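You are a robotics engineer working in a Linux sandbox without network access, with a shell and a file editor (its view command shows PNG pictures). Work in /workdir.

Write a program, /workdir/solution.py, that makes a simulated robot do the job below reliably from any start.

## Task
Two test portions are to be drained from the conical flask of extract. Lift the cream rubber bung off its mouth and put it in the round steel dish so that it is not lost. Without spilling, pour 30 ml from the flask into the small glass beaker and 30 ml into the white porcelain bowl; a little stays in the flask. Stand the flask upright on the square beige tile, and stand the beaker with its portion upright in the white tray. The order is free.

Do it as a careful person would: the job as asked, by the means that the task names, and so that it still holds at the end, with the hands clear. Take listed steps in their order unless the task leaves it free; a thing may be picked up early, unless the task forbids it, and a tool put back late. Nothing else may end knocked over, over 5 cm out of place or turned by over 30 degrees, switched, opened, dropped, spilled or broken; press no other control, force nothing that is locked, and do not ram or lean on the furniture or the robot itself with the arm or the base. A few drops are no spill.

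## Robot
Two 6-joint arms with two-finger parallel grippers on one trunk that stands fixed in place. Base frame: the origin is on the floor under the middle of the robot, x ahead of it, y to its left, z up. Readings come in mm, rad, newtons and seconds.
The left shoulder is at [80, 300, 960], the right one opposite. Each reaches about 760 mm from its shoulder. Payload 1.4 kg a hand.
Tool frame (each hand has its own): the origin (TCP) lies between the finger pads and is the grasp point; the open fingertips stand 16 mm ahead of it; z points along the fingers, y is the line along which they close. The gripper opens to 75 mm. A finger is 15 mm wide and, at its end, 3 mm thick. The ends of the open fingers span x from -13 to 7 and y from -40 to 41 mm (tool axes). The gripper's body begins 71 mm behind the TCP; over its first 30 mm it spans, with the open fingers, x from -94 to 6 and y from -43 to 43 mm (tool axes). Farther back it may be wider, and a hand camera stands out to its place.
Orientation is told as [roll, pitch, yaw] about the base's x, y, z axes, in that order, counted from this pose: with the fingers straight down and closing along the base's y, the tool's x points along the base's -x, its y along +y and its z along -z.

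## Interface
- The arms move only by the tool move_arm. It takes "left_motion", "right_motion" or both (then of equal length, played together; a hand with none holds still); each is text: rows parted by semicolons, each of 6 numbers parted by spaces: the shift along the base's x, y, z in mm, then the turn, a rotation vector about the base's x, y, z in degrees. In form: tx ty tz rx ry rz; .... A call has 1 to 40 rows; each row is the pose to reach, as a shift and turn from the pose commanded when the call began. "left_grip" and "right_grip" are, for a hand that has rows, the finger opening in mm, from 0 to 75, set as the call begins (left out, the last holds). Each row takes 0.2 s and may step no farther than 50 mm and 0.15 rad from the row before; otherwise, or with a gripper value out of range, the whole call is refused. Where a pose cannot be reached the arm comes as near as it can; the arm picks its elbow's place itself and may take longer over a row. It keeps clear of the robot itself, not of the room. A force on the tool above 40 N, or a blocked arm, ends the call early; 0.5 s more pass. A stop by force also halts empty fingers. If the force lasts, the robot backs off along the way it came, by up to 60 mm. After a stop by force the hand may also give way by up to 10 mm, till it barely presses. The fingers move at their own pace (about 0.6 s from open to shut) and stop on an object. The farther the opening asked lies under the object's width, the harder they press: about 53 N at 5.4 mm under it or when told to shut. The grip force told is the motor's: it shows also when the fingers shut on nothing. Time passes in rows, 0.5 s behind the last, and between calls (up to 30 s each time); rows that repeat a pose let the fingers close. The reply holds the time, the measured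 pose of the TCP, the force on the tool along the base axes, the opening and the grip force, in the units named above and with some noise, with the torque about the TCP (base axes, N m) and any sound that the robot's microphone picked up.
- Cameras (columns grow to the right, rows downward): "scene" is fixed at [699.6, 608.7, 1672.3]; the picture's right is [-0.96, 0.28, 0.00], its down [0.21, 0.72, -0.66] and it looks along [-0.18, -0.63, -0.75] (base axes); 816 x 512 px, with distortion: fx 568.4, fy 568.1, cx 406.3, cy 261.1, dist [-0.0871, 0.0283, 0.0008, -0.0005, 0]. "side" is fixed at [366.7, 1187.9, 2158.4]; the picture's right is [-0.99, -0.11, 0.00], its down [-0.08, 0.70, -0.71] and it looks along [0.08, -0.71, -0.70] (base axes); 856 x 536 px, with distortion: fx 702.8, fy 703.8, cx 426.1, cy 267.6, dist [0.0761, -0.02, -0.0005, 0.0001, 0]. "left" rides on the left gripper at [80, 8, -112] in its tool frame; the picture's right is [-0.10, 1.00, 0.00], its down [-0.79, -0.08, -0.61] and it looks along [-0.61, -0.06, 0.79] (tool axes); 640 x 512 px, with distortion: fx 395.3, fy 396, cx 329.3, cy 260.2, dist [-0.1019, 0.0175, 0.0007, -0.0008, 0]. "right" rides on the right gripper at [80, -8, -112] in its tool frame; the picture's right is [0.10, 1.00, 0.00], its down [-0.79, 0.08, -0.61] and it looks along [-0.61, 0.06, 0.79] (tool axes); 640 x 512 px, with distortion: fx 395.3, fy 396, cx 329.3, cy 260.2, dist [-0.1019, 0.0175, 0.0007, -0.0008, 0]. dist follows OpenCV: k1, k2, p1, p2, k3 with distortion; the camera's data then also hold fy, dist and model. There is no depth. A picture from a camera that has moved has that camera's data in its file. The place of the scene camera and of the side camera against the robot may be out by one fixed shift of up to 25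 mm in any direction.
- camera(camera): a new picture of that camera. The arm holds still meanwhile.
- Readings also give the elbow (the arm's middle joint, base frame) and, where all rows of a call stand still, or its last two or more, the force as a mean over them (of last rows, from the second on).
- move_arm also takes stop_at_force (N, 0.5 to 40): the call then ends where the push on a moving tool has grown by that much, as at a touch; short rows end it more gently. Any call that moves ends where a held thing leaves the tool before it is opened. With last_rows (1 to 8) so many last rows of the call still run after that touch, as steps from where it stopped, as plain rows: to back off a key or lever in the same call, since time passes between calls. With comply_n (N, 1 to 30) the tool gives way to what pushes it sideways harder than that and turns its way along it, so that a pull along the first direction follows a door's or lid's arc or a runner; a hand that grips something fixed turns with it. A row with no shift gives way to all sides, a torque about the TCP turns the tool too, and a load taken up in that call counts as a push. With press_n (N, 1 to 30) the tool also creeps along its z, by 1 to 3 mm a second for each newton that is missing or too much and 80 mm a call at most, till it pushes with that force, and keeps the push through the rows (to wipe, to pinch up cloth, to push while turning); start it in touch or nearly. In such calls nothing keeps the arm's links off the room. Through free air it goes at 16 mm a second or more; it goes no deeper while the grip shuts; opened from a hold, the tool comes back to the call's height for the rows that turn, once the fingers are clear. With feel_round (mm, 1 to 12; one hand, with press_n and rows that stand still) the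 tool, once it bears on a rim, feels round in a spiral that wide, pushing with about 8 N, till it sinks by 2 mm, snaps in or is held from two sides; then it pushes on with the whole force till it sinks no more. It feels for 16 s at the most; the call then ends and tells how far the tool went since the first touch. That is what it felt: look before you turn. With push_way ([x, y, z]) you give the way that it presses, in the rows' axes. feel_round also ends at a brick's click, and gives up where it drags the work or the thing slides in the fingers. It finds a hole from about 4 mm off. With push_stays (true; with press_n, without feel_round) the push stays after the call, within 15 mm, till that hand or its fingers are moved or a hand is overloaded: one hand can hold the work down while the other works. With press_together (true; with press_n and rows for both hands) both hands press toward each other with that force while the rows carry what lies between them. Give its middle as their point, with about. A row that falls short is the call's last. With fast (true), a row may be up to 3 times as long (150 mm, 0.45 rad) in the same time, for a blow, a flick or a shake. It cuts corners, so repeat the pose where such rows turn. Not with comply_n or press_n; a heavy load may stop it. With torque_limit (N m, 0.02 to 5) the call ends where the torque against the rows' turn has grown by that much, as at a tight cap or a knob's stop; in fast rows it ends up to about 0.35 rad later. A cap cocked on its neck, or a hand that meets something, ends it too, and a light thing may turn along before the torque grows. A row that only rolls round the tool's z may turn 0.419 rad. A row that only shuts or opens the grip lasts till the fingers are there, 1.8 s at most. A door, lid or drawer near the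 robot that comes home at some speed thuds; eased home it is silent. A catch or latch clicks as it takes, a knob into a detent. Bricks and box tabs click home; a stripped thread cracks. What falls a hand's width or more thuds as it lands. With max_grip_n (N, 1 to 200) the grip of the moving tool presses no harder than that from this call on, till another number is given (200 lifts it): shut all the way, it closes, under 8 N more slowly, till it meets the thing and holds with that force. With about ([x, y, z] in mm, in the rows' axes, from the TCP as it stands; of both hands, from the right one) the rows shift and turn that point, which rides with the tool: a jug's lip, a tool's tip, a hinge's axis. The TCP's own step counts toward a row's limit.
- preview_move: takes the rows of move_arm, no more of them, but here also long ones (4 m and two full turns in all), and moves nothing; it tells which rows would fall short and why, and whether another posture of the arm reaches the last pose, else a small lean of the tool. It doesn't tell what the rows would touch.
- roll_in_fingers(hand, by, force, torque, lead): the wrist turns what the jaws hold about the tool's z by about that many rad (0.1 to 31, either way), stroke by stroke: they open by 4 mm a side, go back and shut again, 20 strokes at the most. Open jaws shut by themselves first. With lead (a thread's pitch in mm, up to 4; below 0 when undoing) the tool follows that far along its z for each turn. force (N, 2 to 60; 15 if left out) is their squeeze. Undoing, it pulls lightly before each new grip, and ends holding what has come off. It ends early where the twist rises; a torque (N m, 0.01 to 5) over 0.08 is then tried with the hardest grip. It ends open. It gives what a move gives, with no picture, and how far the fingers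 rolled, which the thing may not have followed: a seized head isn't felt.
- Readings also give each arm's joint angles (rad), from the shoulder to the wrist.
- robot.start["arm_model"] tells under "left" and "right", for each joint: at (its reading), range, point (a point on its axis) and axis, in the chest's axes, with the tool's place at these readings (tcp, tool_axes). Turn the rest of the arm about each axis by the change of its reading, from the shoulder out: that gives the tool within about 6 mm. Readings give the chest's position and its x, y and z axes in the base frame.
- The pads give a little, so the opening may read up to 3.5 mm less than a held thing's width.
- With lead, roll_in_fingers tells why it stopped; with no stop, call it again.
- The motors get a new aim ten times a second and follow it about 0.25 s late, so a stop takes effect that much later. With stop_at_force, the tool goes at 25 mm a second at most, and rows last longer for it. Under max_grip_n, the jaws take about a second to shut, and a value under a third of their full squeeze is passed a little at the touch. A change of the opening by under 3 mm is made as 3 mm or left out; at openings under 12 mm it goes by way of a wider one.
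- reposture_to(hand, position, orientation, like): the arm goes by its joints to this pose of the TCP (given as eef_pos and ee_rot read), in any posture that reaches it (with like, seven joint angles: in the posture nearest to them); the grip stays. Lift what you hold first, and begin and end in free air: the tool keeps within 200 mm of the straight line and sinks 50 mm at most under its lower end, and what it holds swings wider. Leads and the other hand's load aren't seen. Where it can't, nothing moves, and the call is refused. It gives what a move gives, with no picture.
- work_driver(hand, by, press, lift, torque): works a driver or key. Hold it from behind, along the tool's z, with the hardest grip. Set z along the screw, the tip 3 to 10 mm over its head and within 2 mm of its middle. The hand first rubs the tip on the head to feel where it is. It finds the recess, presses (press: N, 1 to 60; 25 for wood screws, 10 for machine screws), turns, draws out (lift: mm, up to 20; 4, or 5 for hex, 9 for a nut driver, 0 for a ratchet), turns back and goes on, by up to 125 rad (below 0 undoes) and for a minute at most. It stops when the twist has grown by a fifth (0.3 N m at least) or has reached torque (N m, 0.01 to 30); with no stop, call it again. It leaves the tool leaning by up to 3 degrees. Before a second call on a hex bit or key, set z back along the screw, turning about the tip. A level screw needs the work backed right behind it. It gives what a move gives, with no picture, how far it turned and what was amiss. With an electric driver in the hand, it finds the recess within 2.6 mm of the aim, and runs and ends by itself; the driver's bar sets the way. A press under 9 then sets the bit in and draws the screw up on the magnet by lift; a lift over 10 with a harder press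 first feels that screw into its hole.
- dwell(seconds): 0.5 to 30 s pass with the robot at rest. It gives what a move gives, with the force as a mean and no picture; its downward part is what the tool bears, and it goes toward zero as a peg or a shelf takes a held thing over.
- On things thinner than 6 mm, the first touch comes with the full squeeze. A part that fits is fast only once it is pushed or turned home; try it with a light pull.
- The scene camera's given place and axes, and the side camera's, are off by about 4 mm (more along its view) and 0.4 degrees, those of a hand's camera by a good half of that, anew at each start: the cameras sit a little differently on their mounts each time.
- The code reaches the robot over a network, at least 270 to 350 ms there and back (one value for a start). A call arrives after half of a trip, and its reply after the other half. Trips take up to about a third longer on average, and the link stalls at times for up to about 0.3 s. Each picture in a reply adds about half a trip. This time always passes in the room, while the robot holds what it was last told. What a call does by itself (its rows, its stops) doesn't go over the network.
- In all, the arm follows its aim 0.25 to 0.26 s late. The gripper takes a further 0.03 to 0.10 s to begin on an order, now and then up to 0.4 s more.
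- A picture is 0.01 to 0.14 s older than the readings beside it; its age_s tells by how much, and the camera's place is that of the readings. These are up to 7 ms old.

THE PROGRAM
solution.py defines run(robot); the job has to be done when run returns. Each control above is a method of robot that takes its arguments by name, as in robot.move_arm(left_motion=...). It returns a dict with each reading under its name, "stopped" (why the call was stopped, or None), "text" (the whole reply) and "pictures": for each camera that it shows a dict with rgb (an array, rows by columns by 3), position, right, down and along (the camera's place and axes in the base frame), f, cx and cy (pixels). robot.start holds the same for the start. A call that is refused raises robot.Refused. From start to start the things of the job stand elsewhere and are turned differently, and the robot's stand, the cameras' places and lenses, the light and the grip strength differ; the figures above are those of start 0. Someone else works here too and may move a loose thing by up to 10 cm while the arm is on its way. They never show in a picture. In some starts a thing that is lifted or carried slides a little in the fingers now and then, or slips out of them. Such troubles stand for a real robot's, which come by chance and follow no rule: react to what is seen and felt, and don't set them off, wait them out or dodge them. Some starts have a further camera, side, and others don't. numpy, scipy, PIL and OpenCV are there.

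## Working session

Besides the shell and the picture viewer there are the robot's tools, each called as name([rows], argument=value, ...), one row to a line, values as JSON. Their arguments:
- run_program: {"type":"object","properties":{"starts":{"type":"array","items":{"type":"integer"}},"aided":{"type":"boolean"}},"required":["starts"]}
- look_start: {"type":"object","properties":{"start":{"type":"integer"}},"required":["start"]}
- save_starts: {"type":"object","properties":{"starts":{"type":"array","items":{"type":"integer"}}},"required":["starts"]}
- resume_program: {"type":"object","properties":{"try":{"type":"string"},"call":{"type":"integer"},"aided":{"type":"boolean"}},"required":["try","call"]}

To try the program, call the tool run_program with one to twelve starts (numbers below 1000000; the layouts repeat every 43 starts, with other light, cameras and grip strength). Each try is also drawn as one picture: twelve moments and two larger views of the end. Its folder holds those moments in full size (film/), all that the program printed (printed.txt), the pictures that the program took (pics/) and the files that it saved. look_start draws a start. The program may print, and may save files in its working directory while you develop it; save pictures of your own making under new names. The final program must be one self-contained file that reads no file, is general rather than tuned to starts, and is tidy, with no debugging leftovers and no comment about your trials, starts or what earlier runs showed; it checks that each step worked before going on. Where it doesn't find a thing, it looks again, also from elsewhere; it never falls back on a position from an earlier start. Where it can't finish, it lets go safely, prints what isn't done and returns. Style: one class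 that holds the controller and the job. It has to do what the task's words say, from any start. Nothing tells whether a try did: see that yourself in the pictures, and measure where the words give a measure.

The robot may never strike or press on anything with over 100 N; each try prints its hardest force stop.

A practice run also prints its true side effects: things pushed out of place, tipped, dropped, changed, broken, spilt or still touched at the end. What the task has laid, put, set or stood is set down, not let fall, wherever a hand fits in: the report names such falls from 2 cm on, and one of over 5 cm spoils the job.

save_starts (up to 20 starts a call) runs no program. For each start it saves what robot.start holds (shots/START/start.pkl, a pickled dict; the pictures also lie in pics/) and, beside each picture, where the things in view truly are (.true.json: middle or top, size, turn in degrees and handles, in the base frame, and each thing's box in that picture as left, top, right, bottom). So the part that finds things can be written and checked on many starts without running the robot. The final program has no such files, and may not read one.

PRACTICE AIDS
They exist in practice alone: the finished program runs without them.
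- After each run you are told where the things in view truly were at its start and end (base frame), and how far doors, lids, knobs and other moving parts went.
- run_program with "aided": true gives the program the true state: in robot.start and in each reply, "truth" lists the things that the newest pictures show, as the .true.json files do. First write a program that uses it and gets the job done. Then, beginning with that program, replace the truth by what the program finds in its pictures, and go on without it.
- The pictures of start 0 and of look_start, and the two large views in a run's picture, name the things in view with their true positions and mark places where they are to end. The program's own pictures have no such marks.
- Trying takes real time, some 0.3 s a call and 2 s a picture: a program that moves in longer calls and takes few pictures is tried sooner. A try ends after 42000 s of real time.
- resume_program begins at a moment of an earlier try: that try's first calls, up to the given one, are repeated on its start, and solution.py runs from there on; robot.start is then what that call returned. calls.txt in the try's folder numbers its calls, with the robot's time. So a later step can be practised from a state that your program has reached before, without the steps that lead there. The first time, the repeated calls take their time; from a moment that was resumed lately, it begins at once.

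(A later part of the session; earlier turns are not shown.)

```bash
cd /workdir; cat src/p2_see.py
```

```text
class Job:
    """The controller and the job."""

    def __init__(self, robot):
        self.robot = robot
        self.reply = robot.start
        self.arms = {hand: make_arm(robot.start, hand) for hand in HANDS}
        self.fixed = [camera for camera in robot.start["pictures"] if camera not in HANDS]
        self.random = np.random.default_rng(0)
        self.capped = True
        self.cast = {}
        self.anchor = {}
        self.support = {name: 0.0 for name in BULK}
        self.unsure = set(BULK)

        spreads = {"bench": [3], "stand": [12] * 3}
        spreads.update({camera: [3, 3, 6] + [0.006] * 3 for camera in self.fixed})
        for hand in HANDS:
            spreads[hand + " joints"] = np.array([1.2, 2, 2, 2.5, 2.5, 3]) * DEG
            spreads[hand] = [3] * 3 + [0.004] * 3
        spreads.update({name: [1] * 6 for name in BULK})
        ends = np.cumsum([len(spread) for spread in spreads.values()])
        self.slot = {key: np.arange(end - len(spreads[key]), end) for key, end in zip(spreads, ends)}
        self.state = np.zeros(ends[-1])
        self.covariance = np.diag(np.concatenate(list(spreads.values())) ** 2.0)
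        for hand in HANDS:
            tool, points, axes = chain(self.arms[hand], self.readings(hand))
            slope = np.zeros((3, len(self.state)))
            slope[:, self.slot[hand + " joints"]] = np.cross(axes, tool[:3, 3] - points).T
            self.pin(slope, 3.5)

    # ------------------------------------------------------------ the estimate

    def readings(self, hand):
        return np.array(self.reply[hand + "_joint angles"], float)[JOINTS]

    def opening(self, hand):
        return self.reply[hand + "_grip_width"]

    def angles(self, hand, state=None):
        """The arm's joint angles, corrected for the errors of their readings."""
        return self.readings(hand) + (self.state if state is None else state)[self.slot[hand + " joints"]]

    def offset(self, key, state=None):
        """The estimated error of a camera, a hand or a thing, as a small pose."""
        error = (self.state if state is None else state)[self.slot[key]]
        return pose(error[:3], error[3:])

    def tool(self, hand, state=None):
        """The pose that the tool truly has."""
        return chain(self.arms[hand], self.angles(hand, state))[0] @ self.offset(hand, state)

    def holder(self, name):
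        return next((hand for hand in HANDS if self.arms[hand].held == name), None)

    def in_hand(self, name, state=None):
        """The pose of a held thing in the tool's frame."""
        return self.offset(name, state) @ self.anchor[name]

    def bench(self, state=None):
        return BENCH + (self.state if state is None else state)[self.slot["bench"][0]]

    def where(self, name, state=None):
        """The pose of a thing, whose origin is the middle of its foot."""
        state = self.state if state is None else state
        if self.holder(name):
            return self.tool(self.holder(name), state) @ self.in_hand(name, state)
        return pose(UP * (self.bench(state) + self.support[name])) @ self.anchor[name] @ self.offset(name, state)

    def eye(self, view, state=None):
        state = self.state if state is None else state
        if view.camera in HANDS:
            return self.tool(view.camera, state) @ view.nudge @ self.arms[view.camera].mount
        return shifted(view.frame, state[self.slot["stand"]]) @ self.offset(view.camera, state)

    def relative(self, view, name, state=None):
        """The pose of a thing in a camera's frame."""
        return np.linalg.inv(self.eye(view, state)) @ self.where(name, state)

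    def sensitivity(self, view, name):
        """How a thing's pose in a camera's frame moves with the state (a 6 x n matrix)."""
        holder = self.holder(name)
        keys = {name, view.camera, view.camera + " joints" if view.camera in HANDS else "stand"}
        keys |= {holder, holder + " joints"} if holder else {"bench"}
        undo = np.linalg.inv(self.relative(view, name))
        slope = np.zeros((6, len(self.state)))
        for index in np.concatenate([self.slot[key] for key in keys]):
            state = self.state.copy()
            state[index] += 1e-3
            slope[:, index] = gap(self.relative(view, name, state) @ undo, np.eye(4)) / 1e-3
        return slope

    def loosen(self, key, spread):
        self.covariance[self.slot[key], self.slot[key]] += np.square(spread)

    def pin(self, slope, spread):
        """Take in that some combinations of the state are right to within spread."""
        shared = slope @ self.covariance
        self.covariance -= shared.T @ np.linalg.solve(shared @ slope.T + spread ** 2 * np.eye(len(slope)), shared)

    def restart(self, name, anchor, spread):
        """Begin a thing's estimate anew."""
        slot = self.slot[name]
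        self.anchor[name] = anchor
        self.state[slot] = self.covariance[slot] = self.covariance[:, slot] = 0
        self.loosen(name, spread)

    def put(self, name, spot, yaw, spread):
        """Begin the estimate of a thing that stands upright at spot."""
        turn = 0.05 if name in HALF_SIDES else 1e-3
        self.restart(name, pose([*spot[:2], 0], UP * yaw), [spread, spread, 0.3, 1e-3, 1e-3, turn])

    # ------------------------------------------------------------ seeing

    def arm_balls(self, hand, angles=None):
        tool, points, _ = chain(self.arms[hand], self.angles(hand) if angles is None else angles)
        return np.vstack([moved_balls(tool @ self.offset(hand), hand_balls(self.opening(hand))), link_balls(points)])

    def take_view(self, camera):
        """A new picture, with a mask of what the robot does not hide."""
        picture = self.robot.camera(camera=camera)["pictures"][camera]
        rgb = np.ascontiguousarray(picture["rgb"][..., :3])
        grey = cv2.cvtColor(rgb, cv2.COLOR_RGB2GRAY).astype(np.float32)
        view = SimpleNamespace(
            camera=camera, rgb=rgb, grey=cv2.GaussianBlur(grey, (0, 0), 0.7), shade=np.log(grey + 15),
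            frame=camera_pose(picture), focal=(picture["f"], picture.get("fy", picture["f"])),
            centre=(picture["cx"], picture["cy"]), distortion=picture.get("dist", [0] * 4))
        if camera in HANDS:
            arm = self.arms[camera]
            view.nudge = np.linalg.inv(chain(arm, self.readings(camera))[0]) @ view.frame @ np.linalg.inv(arm.told_mount)

        red, green, blue = cv2.split(np.log(cv2.GaussianBlur(rgb.astype(np.float32), (0, 0), 1) + 15))
        yellowness = (red + green) / 2 - blue
        lit = (grey >= np.percentile(grey, 70)) & (rgb.max(2) < 250)
        self.cast.setdefault(camera, np.median(yellowness[lit]) if lit.any() else 0.0)
        view.yellowness = yellowness - self.cast[camera]
        view.brightness = green - np.percentile(green, 97)
        view.tints = tints(view.brightness, view.yellowness)

        hidden = np.zeros(grey.shape, np.uint8)
        undo = np.linalg.inv(self.eye(view))
        for hand in HANDS:
            if hand == camera:
                to_camera = np.linalg.inv(self.arms[hand].mount)
                shapes = [finger_points(self.opening(hand), side) for side in (1, -1)]
                shapes.append(np.array([[x, y, z] for x, z in ((4, -61), (0, -100)) for y in (-55, 55)]))
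                for shape in shapes:
                    hull = cv2.convexHull(project(view, apply(to_camera, shape)).astype(np.int32))
                    cv2.fillConvexPoly(hidden, hull, 1)
                    cv2.polylines(hidden, [hull], True, 1, 16)
                continue
            for *centre, radius in moved_balls(undo, self.arm_balls(hand)):
                if centre[2] > 60:
                    pixel = project(view, np.array(centre))
                    size = (radius + 15) * view.focal[0] / centre[2]
                    cv2.circle(hidden, (int(pixel[0]), int(pixel[1])), int(size), 1, -1)
        view.clear = np.pad(1 - hidden[4:-4, 4:-4], 4).astype(np.float32)
        return view

    def outline(self, view, name, frame):
        """A thing's contour in a view, for a pose in the camera's frame."""
        return trace(view, contour(name, np.linalg.inv(frame)[:3, 3], self.capped, self.holder(name)), frame)

    def check_mount(self, view):
        """Correct a hand camera's place on its tool by the fingers that it sees."""
        arm, rows = self.arms[view.camera], finger_contour(self.opening(view.camera))
        whole = SimpleNamespace(**{**vars(view), "clear": np.ones_like(view.clear)})
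        prior = np.diag(np.array([1.3, 1.3, 2.7, 0.003, 0.003, 0.003]) ** -2.0)
        error = np.zeros(6)
        for reach in (16, 12, 9, 7, 5, 4, 3, 3):
            frame = pose(error[:3], error[3:]) @ np.linalg.inv(arm.mount)
            weight, pull = contour_pull(whole, *trace(view, rows, frame), reach, 0)
            error += np.linalg.solve(weight + prior, pull - prior @ error)
        if error @ prior @ error < 30:
            arm.mount = arm.mount @ np.linalg.inv(pose(error[:3], error[3:]))

    def backing(self, view, name, state=None):
        """The supported and the visible share of a thing's contour at its estimated place."""
        points, normals, kinds = self.outline(view, name, self.relative(view, name, state))
        return np.ravel(evidence(view, points[None], normals, kinds, 1.5))

    def align(self, view, slopes):
        """The likely change of state that lays the contours best over a picture, by random search."""
        values, vectors = np.linalg.eigh(self.covariance)
        root = vectors * np.sqrt(np.maximum(values, 0))
        best, width = np.zeros(len(self.state)), 1.0
        for _ in range(6):
            draws = self.random.normal(size=(700, len(best))) * np.linspace(0, 1.4, 700)[:, None] ** 0.3
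            changes = width * draws @ root.T
            score, blur = 0, 0
            for name, slope in slopes.items():
                points, normals, kinds = self.outline(view, name, self.relative(view, name, self.state + best))
                placings = drift(points, changes @ slope.T)
                scatter = np.linalg.norm(placings[:, 0, :2].std(0))
                score = score + evidence(view, placings, normals, kinds, max(1.5, 0.35 * scatter))[0]
                blur = max(blur, scatter)
            best = best + changes[np.argmax(score)]
            if blur < 2.5:
                break
            width *= 0.45
        return best

    def fuse(self, view, names):
        """Refine the estimate by the contours of the named things in one picture."""
        slopes = {name: self.sensitivity(view, name) for name in sorted(names) if self.backing(view, name)[1] > 0.1}
        if not slopes:
            return set()
        change = self.align(view, slopes)
        for name in list(slopes):
            supported, visible = self.backing(view, name, self.state + change)
            if visible < 0.2 or supported < 0.3 * visible:
                del slopes[name]
        prior = np.linalg.inv(self.covariance)
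        fault = np.diag([0.4 ** 2] * 3 + [0.003 ** 2] * 3)
        for reach in (5, 4, 3, 2.5, 2.5):
            weight, pull = prior.copy(), np.zeros(len(change))
            for name, slope in slopes.items():
                frame = self.relative(view, name, self.state + change)
                local, tug = contour_pull(view, *self.outline(view, name, frame), reach, frame[:3, 3])
                temper = np.linalg.inv(np.eye(6) + local @ fault)
                centred = np.vstack([slope[:3] + np.cross(slope[3:].T, frame[:3, 3]).T, slope[3:]])
                weight += centred.T @ temper @ local @ centred
                pull += centred.T @ temper @ (tug + local @ centred @ change)
            change = np.linalg.solve(weight, pull)
        if slopes:
            self.state = self.state + change
            covariance = np.linalg.inv(weight)
            self.covariance = (covariance + covariance.T) / 2
        return set(slopes)

    def scan(self, views, name, spots, yaw, slack):
        """Score each of many spots as the place of a standing thing, over several pictures."""
        height = self.bench() + self.support[name]
        middle = spots.mean(0)
        supported, visible = np.zeros((2, len(spots)))
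        for view in views:
            undo = np.linalg.inv(self.eye(view))
            points, normals, kinds = self.outline(view, name, undo @ pose([*middle, height], UP * yaw))
            for first in range(0, len(spots), 8000):
                part = slice(first, first + 8000)
                placings = (points + ((spots[part] - middle) @ undo[:3, :2].T)[:, None]).astype(np.float32)
                shares = evidence(view, placings, normals, kinds, slack)
                supported[part] += shares[0]
                visible[part] += shares[1]
        return supported / (visible + 0.15)

    def search(self, views, name, area):
        """The best place for a thing within an area: (score, spot, yaw)."""
        boxy = name in HALF_SIDES
        step = 8.0 if boxy else 3.0
        yaws = np.arange(0, 180 if name == "tray" else 90, 6) * DEG if boxy else [0.0]
        spots = np.stack(np.meshgrid(*(np.arange(*span, step) for span in area)), -1).reshape(-1, 2)
        for other in set(self.anchor) - self.unsure - {name}:
            if not self.holder(other) and not (self.support[name] and other in HALF_SIDES):
                room = BULK[name][0][0] - 12
                spots = spots[footprint_distance(other, self.where(other), spots) > room]
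        if not len(spots):
            return 0.0, None, None
        scores = np.array([self.scan(views, name, spots, yaw, step * 0.8) for yaw in yaws])
        nearby = np.stack(np.meshgrid(*[np.linspace(-step, step, 9)] * 2), -1).reshape(-1, 2)
        found = []
        for _ in range(4):
            turn, index = np.unravel_index(scores.argmax(), scores.shape)
            for yaw in yaws[turn] + np.arange(-4.5, 5, 1.5) * DEG if boxy else yaws:
                fine = self.scan(views, name, spots[index] + nearby, yaw, 2.0 if boxy else 1.5)
                found.append((fine.max(), spots[index] + nearby[fine.argmax()], yaw))
            scores[:, np.linalg.norm(spots - spots[index], axis=1) < 25] = -1
        return max(found, key=lambda entry: entry[0])

    def find(self, views, name, area, least):
        """Take the best place in an area for a thing, if its score is above least."""
        score, spot, yaw = self.search(views, name, area)
        if score > least:
            self.put(name, spot, yaw, 50)
            self.unsure.discard(name)
            for view in sorted(views, key=lambda view: -self.backing(view, name)[0])[:1]:
                middle, slope = self.relative(view, name)[:3, 3], self.sensitivity(view, name)
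                ray = middle / np.linalg.norm(middle)
                self.pin(np.cross(ray, slope[:3].T + np.cross(slope[3:].T, middle)).T, 2.5)
        return score > least

    def discover(self, views):
        """Find the things that are still missing, laying each picture on those that are known."""
        aligned = []
        for view in views:
            if self.fuse(view, set(BULK) - self.unsure) or view.camera in self.fixed:
                aligned.append(view)
            least = 0.68 if len(aligned) < 2 else 0.45 if view is views[-1] else 0.62
            found = [name for name in BULK if name in self.unsure and aligned and self.find(aligned, name, WORK_AREA, least)]
            for earlier in aligned:
                self.fuse(earlier, found)

    def look(self, *hands):
        """Look with the fixed cameras and the given hands, and follow whatever has been moved.

        Gives the views, and for each standing thing the supported and visible share of its contour.
        """
        views = [self.take_view(camera) for camera in self.fixed + list(hands)]
        standing = [name for name in self.anchor if not self.holder(name)]
        for name in standing:
            self.loosen(name, [0.5, 0.5, 0, 0, 0, 0.002 * (name in HALF_SIDES)])
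        for camera in self.fixed:
            self.loosen(camera, [0.3] * 3 + [3e-4] * 3)
        carried = [name for name in self.anchor if self.holder(name)]
        for name in carried:
            self.loosen(name, [1, 0.1, 1, 0, 0.015, 0.004])
        for view in views:
            self.fuse(view, standing + carried)
        shares = {name: np.array([self.backing(view, name) for view in views]) for name in carried}
        for name in standing:
            supported, visible = sum(self.backing(view, name) for view in views)
            present = supported / (visible + 0.15)
            if visible > 0.4 and present < 0.55:
                area = [(centre - 125, centre + 125) for centre in self.where(name)[:2, 3]]
                if self.find(views, name, area, max(present + 0.15, 0.45)):
                    for view in views:
                        self.fuse(view, [name])
            shares[name] = np.array([self.backing(view, name) for view in views])
        return views, shares
```

```bash
cd /workdir; cat src/p3_move.py
```

```text
    # ------------------------------------------------------------ moving

    def solve(self, hand, goal, seed=None):
        """True joint angles that put the tool at goal with room left for the joints' lag, or None."""
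        arm = self.arms[hand]
        angles, reached = solve_arm(arm, goal @ np.linalg.inv(self.offset(hand)),
                                    self.angles(hand) if seed is None else seed)
        read = angles - self.state[self.slot[hand + " joints"]]
        told = read + self.sag(hand, angles, arm.weight)
        inside = all(((value > arm.limits[:, 0]) & (value < arm.limits[:, 1])).all() for value in (read, told))
        return angles if reached and inside else None

    def solve_all(self, hand, goals, seed=None):
        """The joint path through a row of poses, or None."""
        path = []
        for goal in goals:
            seed = self.solve(hand, goal, seed)
            if seed is None:
                return None
            path.append(seed)
        return path

    def sag(self, hand, angles, weight):
        """How far the joints give under the weight (N) of what the hand holds."""
        arm = self.arms[hand]
        if not weight or arm.held not in BULK:
            return np.zeros(6)
        tool, points, axes = chain(arm, angles)
        centre = apply(tool @ self.in_hand(arm.held), UP * 0.33 * BULK[arm.held][-1][1])
        return (np.cross(centre - points, UP * weight) * axes).sum(1) / STIFFNESS

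    def swept(self, hand, path, carried=None):
        """Balls that cover the arm and its load, (name, grip), along a joint path."""
        name = self.arms[hand].held
        name, grip = carried or (name, self.in_hand(name) if name in BULK else None)
        balls = []
        for angles in path:
            tool, points, _ = chain(self.arms[hand], angles)
            tool = tool @ self.offset(hand)
            balls += [moved_balls(tool, hand_balls(held_width(name, grip) if name in BULK else 75)), link_balls(points)]
            if name in BULK:
                balls.append(moved_balls(tool @ grip, thing_balls(name)))
        return np.vstack(balls)

    def room(self, hand, path, ignore=(), carried=None):
        """The least distance from the arm and its load to anything else, along a joint path."""
        name = carried[0] if carried else self.arms[hand].held
        balls = self.swept(hand, path, carried)
        distances = [np.inf if "bench" in ignore else (balls[:, 2] - balls[:, 3]).min() - self.bench()]
        for other in self.anchor:
            if other != name and other not in ignore and not self.holder(other):
                topped = other == ("flask" if self.capped else "dish")
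                distances.append(ball_distance(other, self.where(other), balls, topped * BUNG_HEIGHT))
        if "arm" not in ignore:
            other = HANDS[hand == "left"]
            distances.append(apart(balls, self.swept(other, [self.angles(other)])) - ARM_GAP)
        return min(distances)

    def send(self, hand, aims, **options):
        """Have an arm's motors follow a row of joint angles, as the readings count them."""
        arm = self.arms[hand]
        for first in range(0, len(aims), 40):
            origin, part = chain(arm, arm.aim)[0], aims[first:first + 40]
            rows = [gap(chain(arm, aim)[0], origin) / [1, 1, 1, DEG, DEG, DEG] for aim in part]
            before = self.readings(hand)
            self.reply = self.robot.move_arm(
                **{hand + "_motion": ";".join(" ".join(f"{value:.3f}" for value in row) for row in rows)}, **options)
            self.loosen(hand + " joints", 0.3 * DEG * np.sqrt(np.linalg.norm(self.readings(hand) - before)))
            self.loosen(hand, np.array([1, 1, 1, 0, 0, 0]) * np.sqrt(np.linalg.norm(self.readings(hand) - before)))
            arm.aim = part[-1]
            if self.reply["stopped"] or any("out of reach" in key for key in self.reply):
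                arm.aim = self.readings(hand) + self.sag(hand, self.angles(hand), arm.weight)
                return False
        return True

    def follow(self, hand, path, weight=None, rest=2, **options):
        """Go through true joint angles, row by row, aiming ahead for the load and the friction.

        With weight, the load that the arm is to bear changes to that on the way.
        """
        arm, last = self.arms[hand], self.angles(hand)
        error = last - self.readings(hand)
        excess = arm.aim - self.readings(hand) - self.sag(hand, last, arm.weight)
        play = np.clip(excess, -FRICTION, FRICTION)
        bias = excess - play
        weights = np.linspace(arm.weight, arm.weight if weight is None else weight, len(path) + 1)[1:]
        aims = []
        for angles, load in zip(path, weights):
            play = np.clip(play + 3 * (angles - last), -FRICTION, FRICTION)
            bias = bias * np.exp(-np.abs(angles - last).max() / 0.5)
            aim = angles - error + self.sag(hand, angles, load) + play + bias
            aims.append(np.clip(aim, *(arm.limits + [-0.025, 0.025]).T))
            last = angles
        arm.weight = weights[-1]
        return self.send(hand, aims + aims[-1:] * rest, **options)

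    def run_path(self, hand, path, speed=None, **options):
        """Follow a joint path at a pace that suits what the hand holds."""
        speed = speed or (14 if self.arms[hand].held in BULK else 26)
        return self.follow(hand, paced(self.arms[hand], [self.angles(hand)] + list(path), speed), **options)

    def straight(self, hand, goal, speed=8, **options):
        """Go the short way to a pose nearby."""
        path = self.solve_all(hand, swing(self.arms[hand].points[0], self.tool(hand), goal))
        return path is not None and self.run_path(hand, path, speed, **options)

    def settle(self, hand, goal, within=1.5):
        """Correct the tool's pose until it is within so many mm of goal; gives what is left."""
        for attempt in range(4):
            error = gap(goal, self.tool(hand))
            left = max(np.linalg.norm(error[:3]), 150 * np.linalg.norm(error[3:]))
            angles = self.solve(hand, goal)
            if left < within or attempt == 3 or angles is None:
                return left
            self.follow(hand, np.linspace(self.angles(hand), angles, 3)[1:])

    def route(self, hand, goal, margin=15, ignore=()):
        """A joint path to goal that keeps clear of everything, or None."""
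        base, start = self.arms[hand].points[0], self.tool(hand)
        end = self.solve(hand, goal)
        if end is None:
            return None
        margin = min(margin, self.room(hand, [self.angles(hand)], ignore) - 2, max(self.room(hand, [end], ignore) - 2, 3))

        def drawn_back(frame, height, pull):
            out = (frame[:3, 3] - base) * [1, 1, 0]
            pull = np.clip(np.linalg.norm(out) - 330, 0, pull)
            return shifted(frame, UP * max(self.bench() + height - frame[2, 3], 0) - pull * out / np.linalg.norm(out))

        for height in (0, 140, 190, 240, 290, 340):
            for pull in (0, 60, 130, 220):
                stops = [start, drawn_back(start, height, pull), drawn_back(goal, height, pull), goal]
                path = self.solve_all(hand, [frame for a, b in zip(stops, stops[1:]) for frame in swing(base, a, b)])
                if path is not None and self.room(hand, path, ignore) >= margin:
                    return path
        return None

    def travel(self, hand, goal, **options):
        """Go to a pose by a clear way."""
        path = self.route(hand, goal, **options)
        return path is not None and self.run_path(hand, path)

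    def grip(self, hand, opening, force=200):
        """Move the fingers while the arm keeps still; gives the opening that they stop at."""
        self.send(hand, [self.arms[hand].aim] * (6 if opening == 0 else 3), **{hand + "_grip": opening}, max_grip_n=force)
        return self.opening(hand)

    def heading(self, hand, point):
        """The direction from an arm's first joint to a point."""
        return np.arctan2(*(np.asarray(point)[1::-1] - self.arms[hand].points[0][1::-1]))

    def rest_pose(self, hand):
        """Drawn back from the bench, with the hand's camera on the things."""
        side = 1 if hand == "left" else -1
        return pose([330, 285 * side, self.bench() + 235], pointing(-20 * DEG * side, 52 * DEG))

    def vantage(self, hand, point, distance, elevation, turn=0.0):
        """The pose from which a hand's camera has a point in the clear part of its picture."""
        heading = self.heading(hand, point) + turn
        axes = pointing(heading, elevation + 19 * DEG)
        return pose(point - distance * pointing(heading, elevation)[:, 2] - axes @ self.arms[hand].mount[:3, 3], axes)

    def survey(self):
        """Draw the arms back and find all the things, looking from further places if need be."""
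        for hand in HANDS:
            self.travel(hand, self.rest_pose(hand))
        views = [self.take_view(camera) for camera in self.fixed + list(HANDS)]
        for view in views[-2:]:
            self.check_mount(view)
        self.discover(views)
        for turn, dip in ((15, 62), (-25, 62), (0, 42), (-35, 45)):
            if not self.unsure:
                break
            for hand, side in zip(HANDS, (1, -1)):
                frame = self.rest_pose(hand)
                self.travel(hand, pose(frame[:3, 3], pointing((turn - 20) * DEG * side, dip * DEG)))
            self.discover([self.take_view(camera) for camera in self.fixed + list(HANDS)])
        if self.unsure:
            raise RuntimeError("could not find the " + " and the ".join(sorted(self.unsure)))
```

```bash
cd /workdir; cat src/p4_job.py
```

```text
    # ------------------------------------------------------------ picking and placing

    def spot(self, name):
        return self.where("flask" if name == "bung" else name)[:3, 3]

    def seed(self, hand, point):
        """Joint angles from which to solve for a pose near a point."""
        return np.array([self.heading(hand, point), 0.9, 1.6, -0.3, np.pi / 2, 0.0])

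    def clear_path(self, hand, goals, margin, ignore=(), carried=None):
        """Whether an arm reaches a row of poses and keeps a margin to all else, the other arm aside."""
        path = self.solve_all(hand, goals, self.seed(hand, goals[0][:3, 3]))
        return path is not None and self.room(hand, path, ("arm", *ignore), carried) >= margin

    def inspect(self, hand, point):
        """Look at a point from close by, if the hand can get there."""
        for distance, elevation in ((280, 38), (330, 30), (330, 48), (400, 30), (480, 25)):
            if self.travel(hand, self.vantage(hand, point, distance, elevation * DEG), margin=30):
                break
        return self.look(hand)

    @staticmethod
    def grip_of(hold):
        """The pose that a thing has in the tool's frame when it is taken with this hold."""
        height, short, dip = hold
        return np.linalg.inv(backed(pose(UP * height, pointing(0, dip * DEG)), short))

    def grasp_pose(self, name, heading, hold):
        return pose(self.spot(name), UP * heading) @ np.linalg.inv(self.grip_of(hold))

    def plan_grasp(self, hand, name, suits=None, ignore=()):
        """A way (heading, hold) for a hand to take a thing, or None; suits tells which grips will do."""
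        ignore = ["flask" if name == "bung" else name, *ignore]
        verdicts = {}
        for margin in (14, 7):
            for turn in (0, -15, 15, -30, 30, -45, 45, -60, 60):
                for hold in GRASPS[name].holds:
                    heading = self.heading(hand, self.spot(name)) + turn * DEG
                    goal = self.grasp_pose(name, heading, hold)
                    stops = [backed(goal, 7 - margin), backed(goal, 30), self.standoff(goal), self.lifted(goal)]
                    if verdicts.get(hold, True) and self.clear_path(hand, stops, margin, ignore):
                        verdicts[hold] = suits is None or suits(self.grip_of(hold))
                        if verdicts[hold]:
                            return heading, hold
        return None

    @staticmethod
    def standoff(goal):
        return shifted(backed(goal, 62), UP * 12)

    @staticmethod
    def lifted(goal):
        return shifted(backed(goal, 8), UP * 40)

    def reach_for(self, hand, name, suits):
        """Bring the open fingers round a thing, following it if it is moved meanwhile."""
        for _ in range(4):
            self.inspect(hand, self.spot(name) + UP * 0.4 * GRASPS[name].holds[0][0])
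            way = self.plan_grasp(hand, name, suits)
            if way is None:
                return False
            planned = self.spot(name)
            if not self.travel(hand, self.standoff(self.grasp_pose(name, *way))):
                continue
            for distance in (20, 0, None):
                self.look(hand)
                if np.linalg.norm(self.spot(name) - planned) > 12:
                    break
                goal = self.grasp_pose(name, *way)
                if distance is None:
                    if self.settle(hand, goal) < 5:
                        return True
                elif not self.straight(hand, backed(goal, distance)):
                    break
            self.straight(hand, self.standoff(self.tool(hand)))
        return False

    def pick(self, hand, name, suits=None):
        """Take a thing and lift it a little; suits tells which grips will do for what follows."""
        arm, grasp = self.arms[hand], GRASPS[name]
        for _ in range(3):
            self.grip(hand, 75)
            if not self.reach_for(hand, name, suits):
                return False
            self.grip(hand, 0, grasp.force)
            tool = self.tool(hand)
            grip = np.linalg.inv(tool) @ pose(self.spot(name), UP * np.arctan2(tool[1, 2], tool[0, 2]))
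            grip[1, 3] -= apply(grip, UP * np.linalg.inv(grip)[2, 3])[1]
            width = self.opening(hand)
            if abs(width - held_width(name, grip)) < 7:
                arm.held = name
                if name == "bung":
                    self.capped = False
                else:
                    self.restart(name, grip, [1.5, 0.4, 1.5, 1e-3, 0.02, 0.01])
                self.follow(hand, [self.angles(hand)] * 4, weight=0.8 * grasp.weight, rest=0)
                self.straight(hand, self.lifted(tool), speed=6, weight=grasp.weight)
                if abs(self.opening(hand) - width) < 7:
                    self.look(hand)
                    return True
            self.let_go(hand, 75)
        return False

    def let_go(self, hand, opening):
        """Open the fingers and draw them away from what they held."""
        self.grip(hand, opening)
        self.arms[hand].held, self.arms[hand].weight = None, 0.0
        self.straight(hand, self.standoff(self.tool(hand)))

    def plan_stand(self, hand, name, grip, spots, ignore=()):
        """A pose on one of the spots in which a thing with this grip can be stood, or None."""
        for margin in (14, 7):
            for spot in spots:
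                for turn in (0, -15, 15, -30, 30, -45, 45):
                    frame = pose(spot, UP * (self.heading(hand, spot) + turn * DEG))
                    goal = frame @ np.linalg.inv(grip)
                    if (self.clear_path(hand, [backed(goal, -4), self.standoff(goal)], margin, [name, *ignore], (None, None))
                            and self.clear_path(hand, [self.lifted(goal)], margin, ignore, (name, grip))):
                        return frame
        return None

    def spots_on(self, support, name):
        """Places for a thing well inside the tile or the tray, the middle first."""
        frame = self.where(support)
        slack = np.array(HALF_SIDES[support]) - BULK[name][0][0] - (14 if support == "tile" else 28)
        grid = [np.array([a, b]) * slack for a in (0, -0.5, 0.5, -1, 1) for b in (0, -0.5, 0.5, -1, 1)]
        return [apply(frame, np.r_[offset, FLOORS[support]]) for offset in sorted(grid, key=np.linalg.norm)]

    def stand(self, hand, name, support, spots):
        """Stand the held thing upright on one of the places that spots() gives."""
        arm = self.arms[hand]
        for _ in range(4):
            frame = self.plan_stand(hand, name, self.in_hand(name), spots())
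            if frame is None:
                return False
            base = (lambda: self.where(support)) if support else (lambda: pose(UP * self.bench()))
            local = np.linalg.inv(base()) @ frame

            def goal(height):
                return shifted(base() @ local, UP * height) @ np.linalg.inv(self.in_hand(name))

            if not self.travel(hand, self.lifted(goal(0))):
                continue
            self.look(*HANDS)
            if np.linalg.norm(gap(base() @ local, frame)[:3]) > 12:
                continue
            self.straight(hand, goal(9), speed=6)
            self.look(hand)
            self.settle(hand, goal(5), within=2)
            self.straight(hand, goal(-3), speed=1.5, weight=0.0)
            resting = self.where(name)
            self.support[name] = FLOORS[support]
            self.put(name, resting[:3, 3], 0, 3)
            arm.held = None
            self.let_go(hand, 75)
            return True
        return False

    def stow_bung(self, hand):
        """Set the held bung down in the dish."""
        for _ in range(4):
            planned = self.spot("dish")
            self.inspect(hand, planned + UP * 20)
            planned = self.spot("dish")
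            ways = [pointing(self.heading(hand, planned) + turn * DEG, dip * DEG)
                    for turn in (0, -20, 20, -40, 40) for dip in (46, 54, 62, 72)]
            axes = next((axes for axes in ways if self.clear_path(
                hand, [pose(planned + UP * height, axes) for height in (30, 75)], 9, ["dish"])), None)
            if axes is None or not self.travel(hand, pose(planned + UP * 85, axes)):
                continue
            self.look(hand)
            if np.linalg.norm(self.spot("dish") - planned) > 12:
                continue
            self.straight(hand, pose(self.spot("dish") + UP * 45, axes))
            self.look(hand)
            self.settle(hand, pose(self.spot("dish") + UP * 36, axes))
            self.straight(hand, pose(self.spot("dish") + UP * 25, axes), speed=2, weight=0.0)
            self.grip(hand, 48)
            self.arms[hand].held = None
            self.straight(hand, pose(self.spot("dish") + UP * 90, axes))
            self.grip(hand, 75)
            return True
        return False

    # ------------------------------------------------------------ pouring

    def pour_pose(self, vessel, plan, tilt, grip=None):
        """The tool's pose that has the flask's lip over a vessel at a tilt."""
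        grip = self.in_hand("flask") if grip is None else grip
        axes = rotation(UP * plan.heading) @ rotation([0, tilt, 0]) @ rotation(-UP * plan.side)
        height = BULK[vessel][-1][1] + plan.height + max(0, 183 * np.cos(tilt) - 14)
        lip = self.spot(vessel) + UP * height - SETBACK[vessel] * rotation(UP * plan.heading)[:, 0]
        foot = lip - axes @ [LIP_RADIUS * np.cos(plan.side), LIP_RADIUS * np.sin(plan.side), FLASK_HEIGHT]
        return pose(foot, axes) @ np.linalg.inv(grip)

    def plan_pour(self, hand, vessel, grip, ignore=()):
        """A way to tip the flask over a vessel that the arm can follow to the end, or None."""
        for height in (22, 29, 38):
            for side in POUR_SIDES:
                for turn in (0, 20, -20, 40, -40, 60):
                    heading = self.heading(hand, self.spot(vessel)) + (side + turn) * DEG
                    plan = SimpleNamespace(heading=heading, side=side * DEG, height=height)
                    goals = [self.pour_pose(vessel, plan, tilt * DEG, grip) for tilt in (0, 25, 50, 70, 85, 95, 106)]
                    if self.clear_path(hand, goals, 6, ignore, ("flask", grip)):
                        return plan
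        return None

    def watch(self, vessel, plan):
        """Bring the left hand's camera to where it has the best view into a vessel during a pour."""
        path = self.solve_all("right", [self.pour_pose(vessel, plan, tilt * DEG) for tilt in range(0, 106, 15)])
        busy, pouring = self.swept("right", path), self.swept("right", path[-2:])
        target = self.spot(vessel) + UP * 17
        pool = ring(BULK[vessel][0][0] - 8, 0, 0, 16)[:, :3] + target
        if vessel == "bowl":
            pouring = np.vstack([pouring, moved_balls(self.where("beaker"), thing_balls("beaker"))])
        choices = []
        for distance in (260, 300, 350, 420):
            for elevation in WATCH_ANGLES[vessel] + np.array([-14, -7, 0, 7]):
                for turn in range(-60, 41, 20):
                    goal = self.vantage("left", target, distance, elevation * DEG, turn * DEG)
                    angles = self.solve("left", goal, self.seed("left", goal[:3, 3]))
                    if angles is None or self.room("left", [angles], ["arm"]) < 25:
                        continue
                    balls = self.swept("left", [angles])
                    if apart(balls, busy) > ARM_GAP + 8 and not ((balls[:, 0] > 610) & (balls[:, 1] > 260)).any():
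                        seen = in_sight((goal @ self.arms["left"].mount)[:3, 3], pool, pouring).mean()
                        choices.append((distance / 400 + abs(elevation - WATCH_ANGLES[vessel]) / 60 - seen, goal))
        return any(self.travel("left", goal) for _, goal in sorted(choices, key=lambda choice: choice[0])[:8])

    def tip(self, hand, vessel, plan, start, end, speed):
        """Tip the flask from one tilt to another about its lip."""
        tilts = np.linspace(start, end, int(abs(end - start) / (4 * DEG)) + 2)[1:]
        path = self.solve_all(hand, [self.pour_pose(vessel, plan, tilt) for tilt in tilts])
        return path is not None and self.run_path(hand, path, speed)

    # ------------------------------------------------------------ making room

    def pours_with(self, grip):
        """Whether the right hand, holding the flask so, can do both pours and reach the tile."""
        return (self.plan_pour("right", "beaker", grip) is not None
                and self.plan_pour("right", "bowl", grip, ["beaker"]) is not None
                and self.plan_stand("right", "flask", grip, self.spots_on("tile", "flask"), ["beaker"]) is not None)

    def flask_at_hand(self, suits=None, ignore=()):
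        """Whether the right hand can take the bung, if that is still on, and then the flask."""
        return ((not self.capped or self.plan_grasp("right", "bung", None, ignore) is not None)
                and self.plan_grasp("right", "flask", suits, ignore) is not None)

    def fits_tray(self, grip):
        return self.plan_stand("left", "beaker", grip, self.spots_on("tray", "beaker")) is not None

    def workable(self):
        return self.flask_at_hand(self.pours_with) and self.plan_grasp("left", "beaker", self.fits_tray, ["flask"]) is not None

    def bare(self, views, spot, radius):
        """Whether some picture shows nothing but the dark bench round a spot."""
        disc = np.vstack([ring(share * radius, 0, 0, 48)[:, :3] for share in np.linspace(0.1, 1, 16)]) + spot
        for view in views:
            pixels = project(view, apply(np.linalg.inv(self.eye(view)), disc))
            if sample(view.clear, pixels).mean() > 0.97 and sample(view.brightness, pixels).max() < -0.7:
                return True
        return False

    def free_spots(self, name, views):
        """Bare places on the bench for a thing, the nearest first."""
        (near, _), (right, left) = WORK_AREA
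        spots = np.array([[x, y, self.bench()] for x in range(near + 100, 780, 25) for y in range(right + 200, left - 200, 25)])
        radius = BULK[name][0][0]
        for other in set(BULK) - {name}:
            spots = spots[footprint_distance(other, self.where(other), spots) > radius + 25]
        distances = np.linalg.norm(spots - self.spot(name), axis=1)
        return [spots[k] for k in np.argsort(distances) if distances[k] > 35 and self.bare(views, spots[k], radius + 10)]

    def holds_if(self, name, spot, test):
        """The outcome of a test, were a thing standing at spot."""
        anchor = self.anchor[name]
        self.anchor[name] = shifted(anchor, (spot - self.spot(name)) * [1, 1, 0])
        outcome = test()
        self.anchor[name] = anchor
        return outcome

    def shift_thing(self, name, test):
        """Move a thing to the nearest bare place where the test holds, with either hand."""
        hands = [hand for hand in HANDS if self.plan_grasp(hand, name)]
        for spot in self.free_spots(name, self.look(*HANDS)[0]) if hands else ():
            if not all(self.holds_if(name, spot + shift, test) for shift in ([0, 0, 0], [8, 8, 0], [-8, -8, 0])):
                continue
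            for hand in sorted(hands, key=lambda hand: np.linalg.norm(self.spot(name) - self.arms[hand].points[0])):
                def suits(grip):
                    return self.plan_stand(hand, name, grip, [spot]) is not None

                if self.plan_grasp(hand, name, suits):
                    moved = self.pick(hand, name, suits) and self.stand(hand, name, None, lambda: [spot])
                    self.travel(hand, self.rest_pose(hand))
                    return moved
        return False

    def arrange(self):
        """Move the flask into the right hand's reach and the beaker out of its way, as far as needed."""
        def flask_free():
            return any(self.plan_grasp(hand, "flask") for hand in HANDS)

        for _ in range(4):
            if self.workable():
                return True
            if self.flask_at_hand(None, ["beaker"]) and self.shift_thing("beaker", self.workable):
                continue
            if not flask_free():
                self.shift_thing("beaker", flask_free)
            elif not self.shift_thing("flask", self.workable):
                self.shift_thing("flask", self.flask_at_hand)
        return self.workable()
```

```bash
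cd /workdir; cat tools/dev.py; cat tools/x_pour2.py; cat tools/mk.sh; cat tools/dog.py; cat tools/rec.py; cat tools/lg.sh; cat tools/lab.py; ls runs
```

```text
# ======================= development harness
import json,pickle,time,copy,traceback,os
NAMES={'dish':'steel weighing dish','flask':'conical flask','beaker':'small beaker','bowl':'evaporating dish','tile':'cooling tile','tray':'enamel tray','bung':'rubber bung'}
class Rec:
    def __init__(s,robot):
        s.r=robot; s.start=robot.start; s.Refused=getattr(robot,'Refused',Exception); s.calls=[]; s.npic=0; s.truth={}; s.t=0; s.note(s.start)
    def note(s,r):
        for t in r.get('truth') or []: s.truth[t['name']]=t
        s.t=r.get('t',s.t)
    def __getattr__(s,name):
        f=getattr(s.r,name)
        def g(**k):
            if len(s.calls)>1500: raise SystemExit('too many calls')
            r=f(**k); s.note(r); s.npic+=name=='camera'
            s.calls.append((name,k,{a:({c:{x:y for x,y in p.items() if x!='rgb'} for c,p in b.items()} if a=='pictures' else b) for a,b in r.items()},time.time())); return r
        return g
def layout(robot):
    T={t['name']:t for t in robot.start.get('truth') or []}
    for n in range(40):
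        for t in json.load(open(f'/workdir/shots/{n}/pics/000_scene.true.json'))['things']:
            if t['name']=='conical flask' and 'conical flask' in T and np.linalg.norm(np.subtract(t['centre'],T[t['name']]['centre']))<2: return n
class Dev(Job):
    def __init__(s,robot):
        Job.__init__(s,robot); s.snaps=[]; s.logf=open('log.txt','w'); s.t0=time.time(); s.depth=0; s.tag=''
    def log(s,*a):
        print('%4d %6.1f #%d p%d'%(time.time()-s.t0,s.robot.t,len(s.robot.calls),s.robot.npic),' '*s.depth,*a,file=s.logf,flush=True)
    def take_view(s,camera):
        v=Job.take_view(s,camera)
        s.snaps.append(dict(k=s.robot.npic,call=len(s.robot.calls),camera=camera,tag=s.tag,t=s.robot.t,truth=copy.deepcopy(s.robot.truth),
            job=copy.deepcopy({k:x for k,x in s.__dict__.items() if k not in('robot','snaps','logf','reply','random')}),reply={k:x for k,x in s.reply.items() if k!='pictures'}))
        return v
    def errors(s):
        out=''
        for n in s.anchor:
            t=s.robot.truth.get(NAMES[n])
            if t:
                F=s.where(n); c=apply(F,UP*BULK[n][-1][1]/2); out+=' %s%s'%(n[:2]+n[-1],(c-t['centre']).round().astype(int).tolist())
                if s.holder(n): out+=' tilt %.1f/%s'%(np.degrees(np.arccos(F[2,2])),t.get('tilt'))
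        return out.replace(', ',',')
    def look(s,*h):
        r=Job.look(s,*h); s.log('look',h,s.errors(),'|',' '.join('%s %.2f'%(n[:2]+n[-1],x[:,0].sum()/(x[:,1].sum()+.15)) for n,x in r[1].items())); return r
    def send(s,hand,aims,**o):
        r=Job.send(s,hand,aims,**o)
        if not r: s.log('SHORT',s.reply['stopped'],[k for k in s.reply if 'reach' in k])
        return r
    def save(s): pickle.dump(dict(snaps=s.snaps,calls=s.robot.calls),open('rec.pkl','wb'))
def traced(cls,names):
    for nm in names:
        def mk(nm,f):
            def g(s,*a,**k):
                s.depth+=1
                try: r=f(s,*a,**k)
                finally: s.depth-=1
                x=''
                if a and isinstance(a[0],str) and a[0] in HANDS:
                    T=s.tool(a[0]); x='%s dip %.0f w %.1f'%(T[:3,3].round().astype(int).tolist(),-np.degrees(np.arcsin(T[2,2])),s.opening(a[0]))
                    if len(a)>1 and np.shape(a[1])==(4,4): e=gap(a[1],T); x+=' err %s %.1f'%(e[:3].round(1).tolist(),np.degrees(np.linalg.norm(e[3:])))
                s.log(nm,*[y for y in a if isinstance(y,str)],'->',round(float(r),1) if isinstance(r,(float,np.floating)) else r if isinstance(r,(bool,np.bool_,type(None))) else '.',x); return r
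            return g
        if hasattr(cls,nm): setattr(cls,nm,mk(nm,getattr(cls,nm)))
traced(Dev,['travel','straight','settle','reach_for','grip','pick','stand','stow_bung','tip','arrange','shift_thing','survey','pour','watch'])
def main(robot):
    job=(WRAP(Dev) if 'WRAP' in globals() else Dev)(Rec(robot))
    try: script(job)
    except Exception: job.log(traceback.format_exc()); print(traceback.format_exc()[-600:])
    finally: job.log('end'); job.save()
VAR={18:(60,105,12,'bowl',0),1:(60,80,200,'bowl',0),3:(75,80,20,'beaker',0),27:(35,105,200,'bowl',0),20:(50,105,200,'beaker',0),0:(60,105,200,'beaker',1),15:(60,92,25,'bowl',0),29:(45,120,15,'beaker',0)}
def script(j):
    global POUR_SIDES
    n=layout(j.robot); side,z,force,v,fast=VAR[n]; POUR_SIDES=(side,); GRASPS['flask'].force=force
    GRASPS['flask'].holds=tuple((z,5 if z>90 else 2,d) for d in (18,26,34,42))
    j.log('layout',n); j.survey(); j.look()
    assert j.pick('right','bung') and j.stow_bung('right'); j.look('right')
    assert j.pick('right','flask',lambda g:j.plan_pour('right',v,g) is not None)
    p=j.plan_pour('right',v,j.in_hand('flask')); j.log('plan',v,p)
    assert j.travel('right',j.pour_pose(v,p,0)); j.watch(v,p)
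    j.tag='empty '+v; j.look(*HANDS)
    assert j.tip('right',v,p,0,68*DEG,18); j.look(*HANDS)
    last=80*DEG; assert j.tip('right',v,p,68*DEG,last,10); j.look(*HANDS)
    for t in np.array([97,97,97] if fast else [87,89,90.5,92,93,94,95,95])*DEG:
        j.follow('right',j.solve_all('right',[j.pour_pose(v,p,x) for x in np.linspace(last,t,max(3,int((t-last)/DEG/3)))[1:]]),rest=0); last=t; j.tag='pour %s %.1f'%(v,t/DEG)
        for cam in HANDS: j.take_view(cam)
        j.log(j.tag,j.errors(),(gap(j.pour_pose(v,p,t),j.tool('right'))[:3]).round(1))
    j.tip('right',v,p,last,70*DEG,18); j.tag='back '+v
    for cam in HANDS: j.take_view(cam)
    j.tip('right',v,p,70*DEG,0,24); j.tag='up '+v; j.look(*HANDS); j.travel('left',j.rest_pose('left')); j.tag=''
    assert j.stand('right','flask','tile',lambda:j.spots_on('tile','flask'))
    j.tag='rest'
    j.inspect('right',j.spot('flask')+UP*15); j.inspect('right',j.spot(v)); j.travel('right',j.rest_pose('right'))
    for el in (55,35) if v=='bowl' else (12,30):
        any(j.travel('left',j.vantage('left',j.spot(v)+UP*15,d,el*DEG)) for d in (240,300,360)); j.look('left')
cd /workdir; (cat src/p*.py tools/dev.py $1; echo "LIMIT=$2"; cat tools/dog.py) > solution.py
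def run(robot):
    import signal,threading,os,sys
    def boom(*a): raise RuntimeError('watchdog')
    try: signal.signal(signal.SIGALRM,boom); signal.alarm(LIMIT)
    except Exception as e: print('no alarm',e)
    t=threading.Timer(LIMIT+60,lambda:os._exit(1)); t.daemon=True; t.start()
    try: main(robot)
    finally: t.cancel()
from lab import *
from mont import montage
from crop import *
class Run:
    def __init__(s,name):
        s.dir='/workdir/runs/'+name; R=pickle.load(open(s.dir+'/rec.pkl','rb')); s.snaps=R['snaps']; s.calls=R['calls']
        s.files=sorted(glob.glob(s.dir+'/pics/*.png'),key=lambda f:int(os.path.basename(f).split('_')[0]))
        s.files=[f for f in s.files if not os.path.basename(f).startswith('000_')]
    def find(s,tag,cam=None): return [i for i,x in enumerate(s.snaps) if x['tag'].startswith(tag) and cam in (None,x['camera'])]
    def file(s,i): return s.files[s.snaps[i]['k']-1]
    def job(s,i):
        import copy
        x=s.snaps[i]; j=Job.__new__(Job); j.__dict__.update(copy.deepcopy(x['job'])); j.reply=x['reply']; j.random=np.random.default_rng(0); s.at=i; j.robot=s; return j
    def camera(s,camera):
        i=s.at
        while s.snaps[i]['camera']!=camera: i+=1
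        d=dict(s.calls[s.snaps[i]['call']-1][2]['pictures'][camera]); d['rgb']=cv2.imread(s.file(i))[...,::-1]; s.at=i; return dict(pictures={camera:d})
    def view(s,i):
        j=s.job(i); return j,j.take_view(s.snaps[i]['camera'])
sed 's/try\[[^ ]* tie\[[^ ]* //; s/dih\[[^ ]* //' /workdir/runs/$1/log.txt | cut -c1-${2:-175}
import sys,os,json,pickle,time,numpy as np,cv2,glob
sys.path.insert(0,'/workdir/tools')
src=''.join(open(f).read() for f in sorted(glob.glob('/workdir/src/p*.py'))); exec(compile(src,'sol','exec'))
NAMES={'dish':'steel weighing dish','flask':'conical flask','beaker':'small beaker','bowl':'evaporating dish','tile':'cooling tile','tray':'enamel tray'}
def truth(n):
    T={}
    for c in ('left','right','side','scene'):
        f=f'/workdir/shots/{n}/pics/000_{c}.true.json'
        if os.path.exists(f):
            for t in json.load(open(f))['things']: T[t['name']]=t
    return {k:np.array([*T[v]['centre'][:2],np.radians(T[v]['yaw'])]) for k,v in NAMES.items() if v in T}
class Rob:
    def __init__(s,n): s.start=pickle.load(open(f'/workdir/shots/{n}/start.pkl','rb'))
    def camera(s,camera): return dict(pictures={camera:s.start['pictures'][camera]})
def known(n,rob=None):
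    j=Job(rob or Rob(n)); X=truth(n)
    for a in X: j.put(a,X[a],X[a][2],.5); j.unsure.discard(a)
    return j,X
003_start0
004_start0
005_start0
006_start0
007_start0
008_start15
008_start25
008_start27
008_start3
008_start31
008_start35
009_start15
009_start25
009_start27
009_start3
009_start31
009_start35
010_start0
010_start15
010_start18
010_start20
010_start24
010_start34
011_start0
011_start1
011_start15
011_start18
011_start20
011_start27
011_start29
011_start3
```

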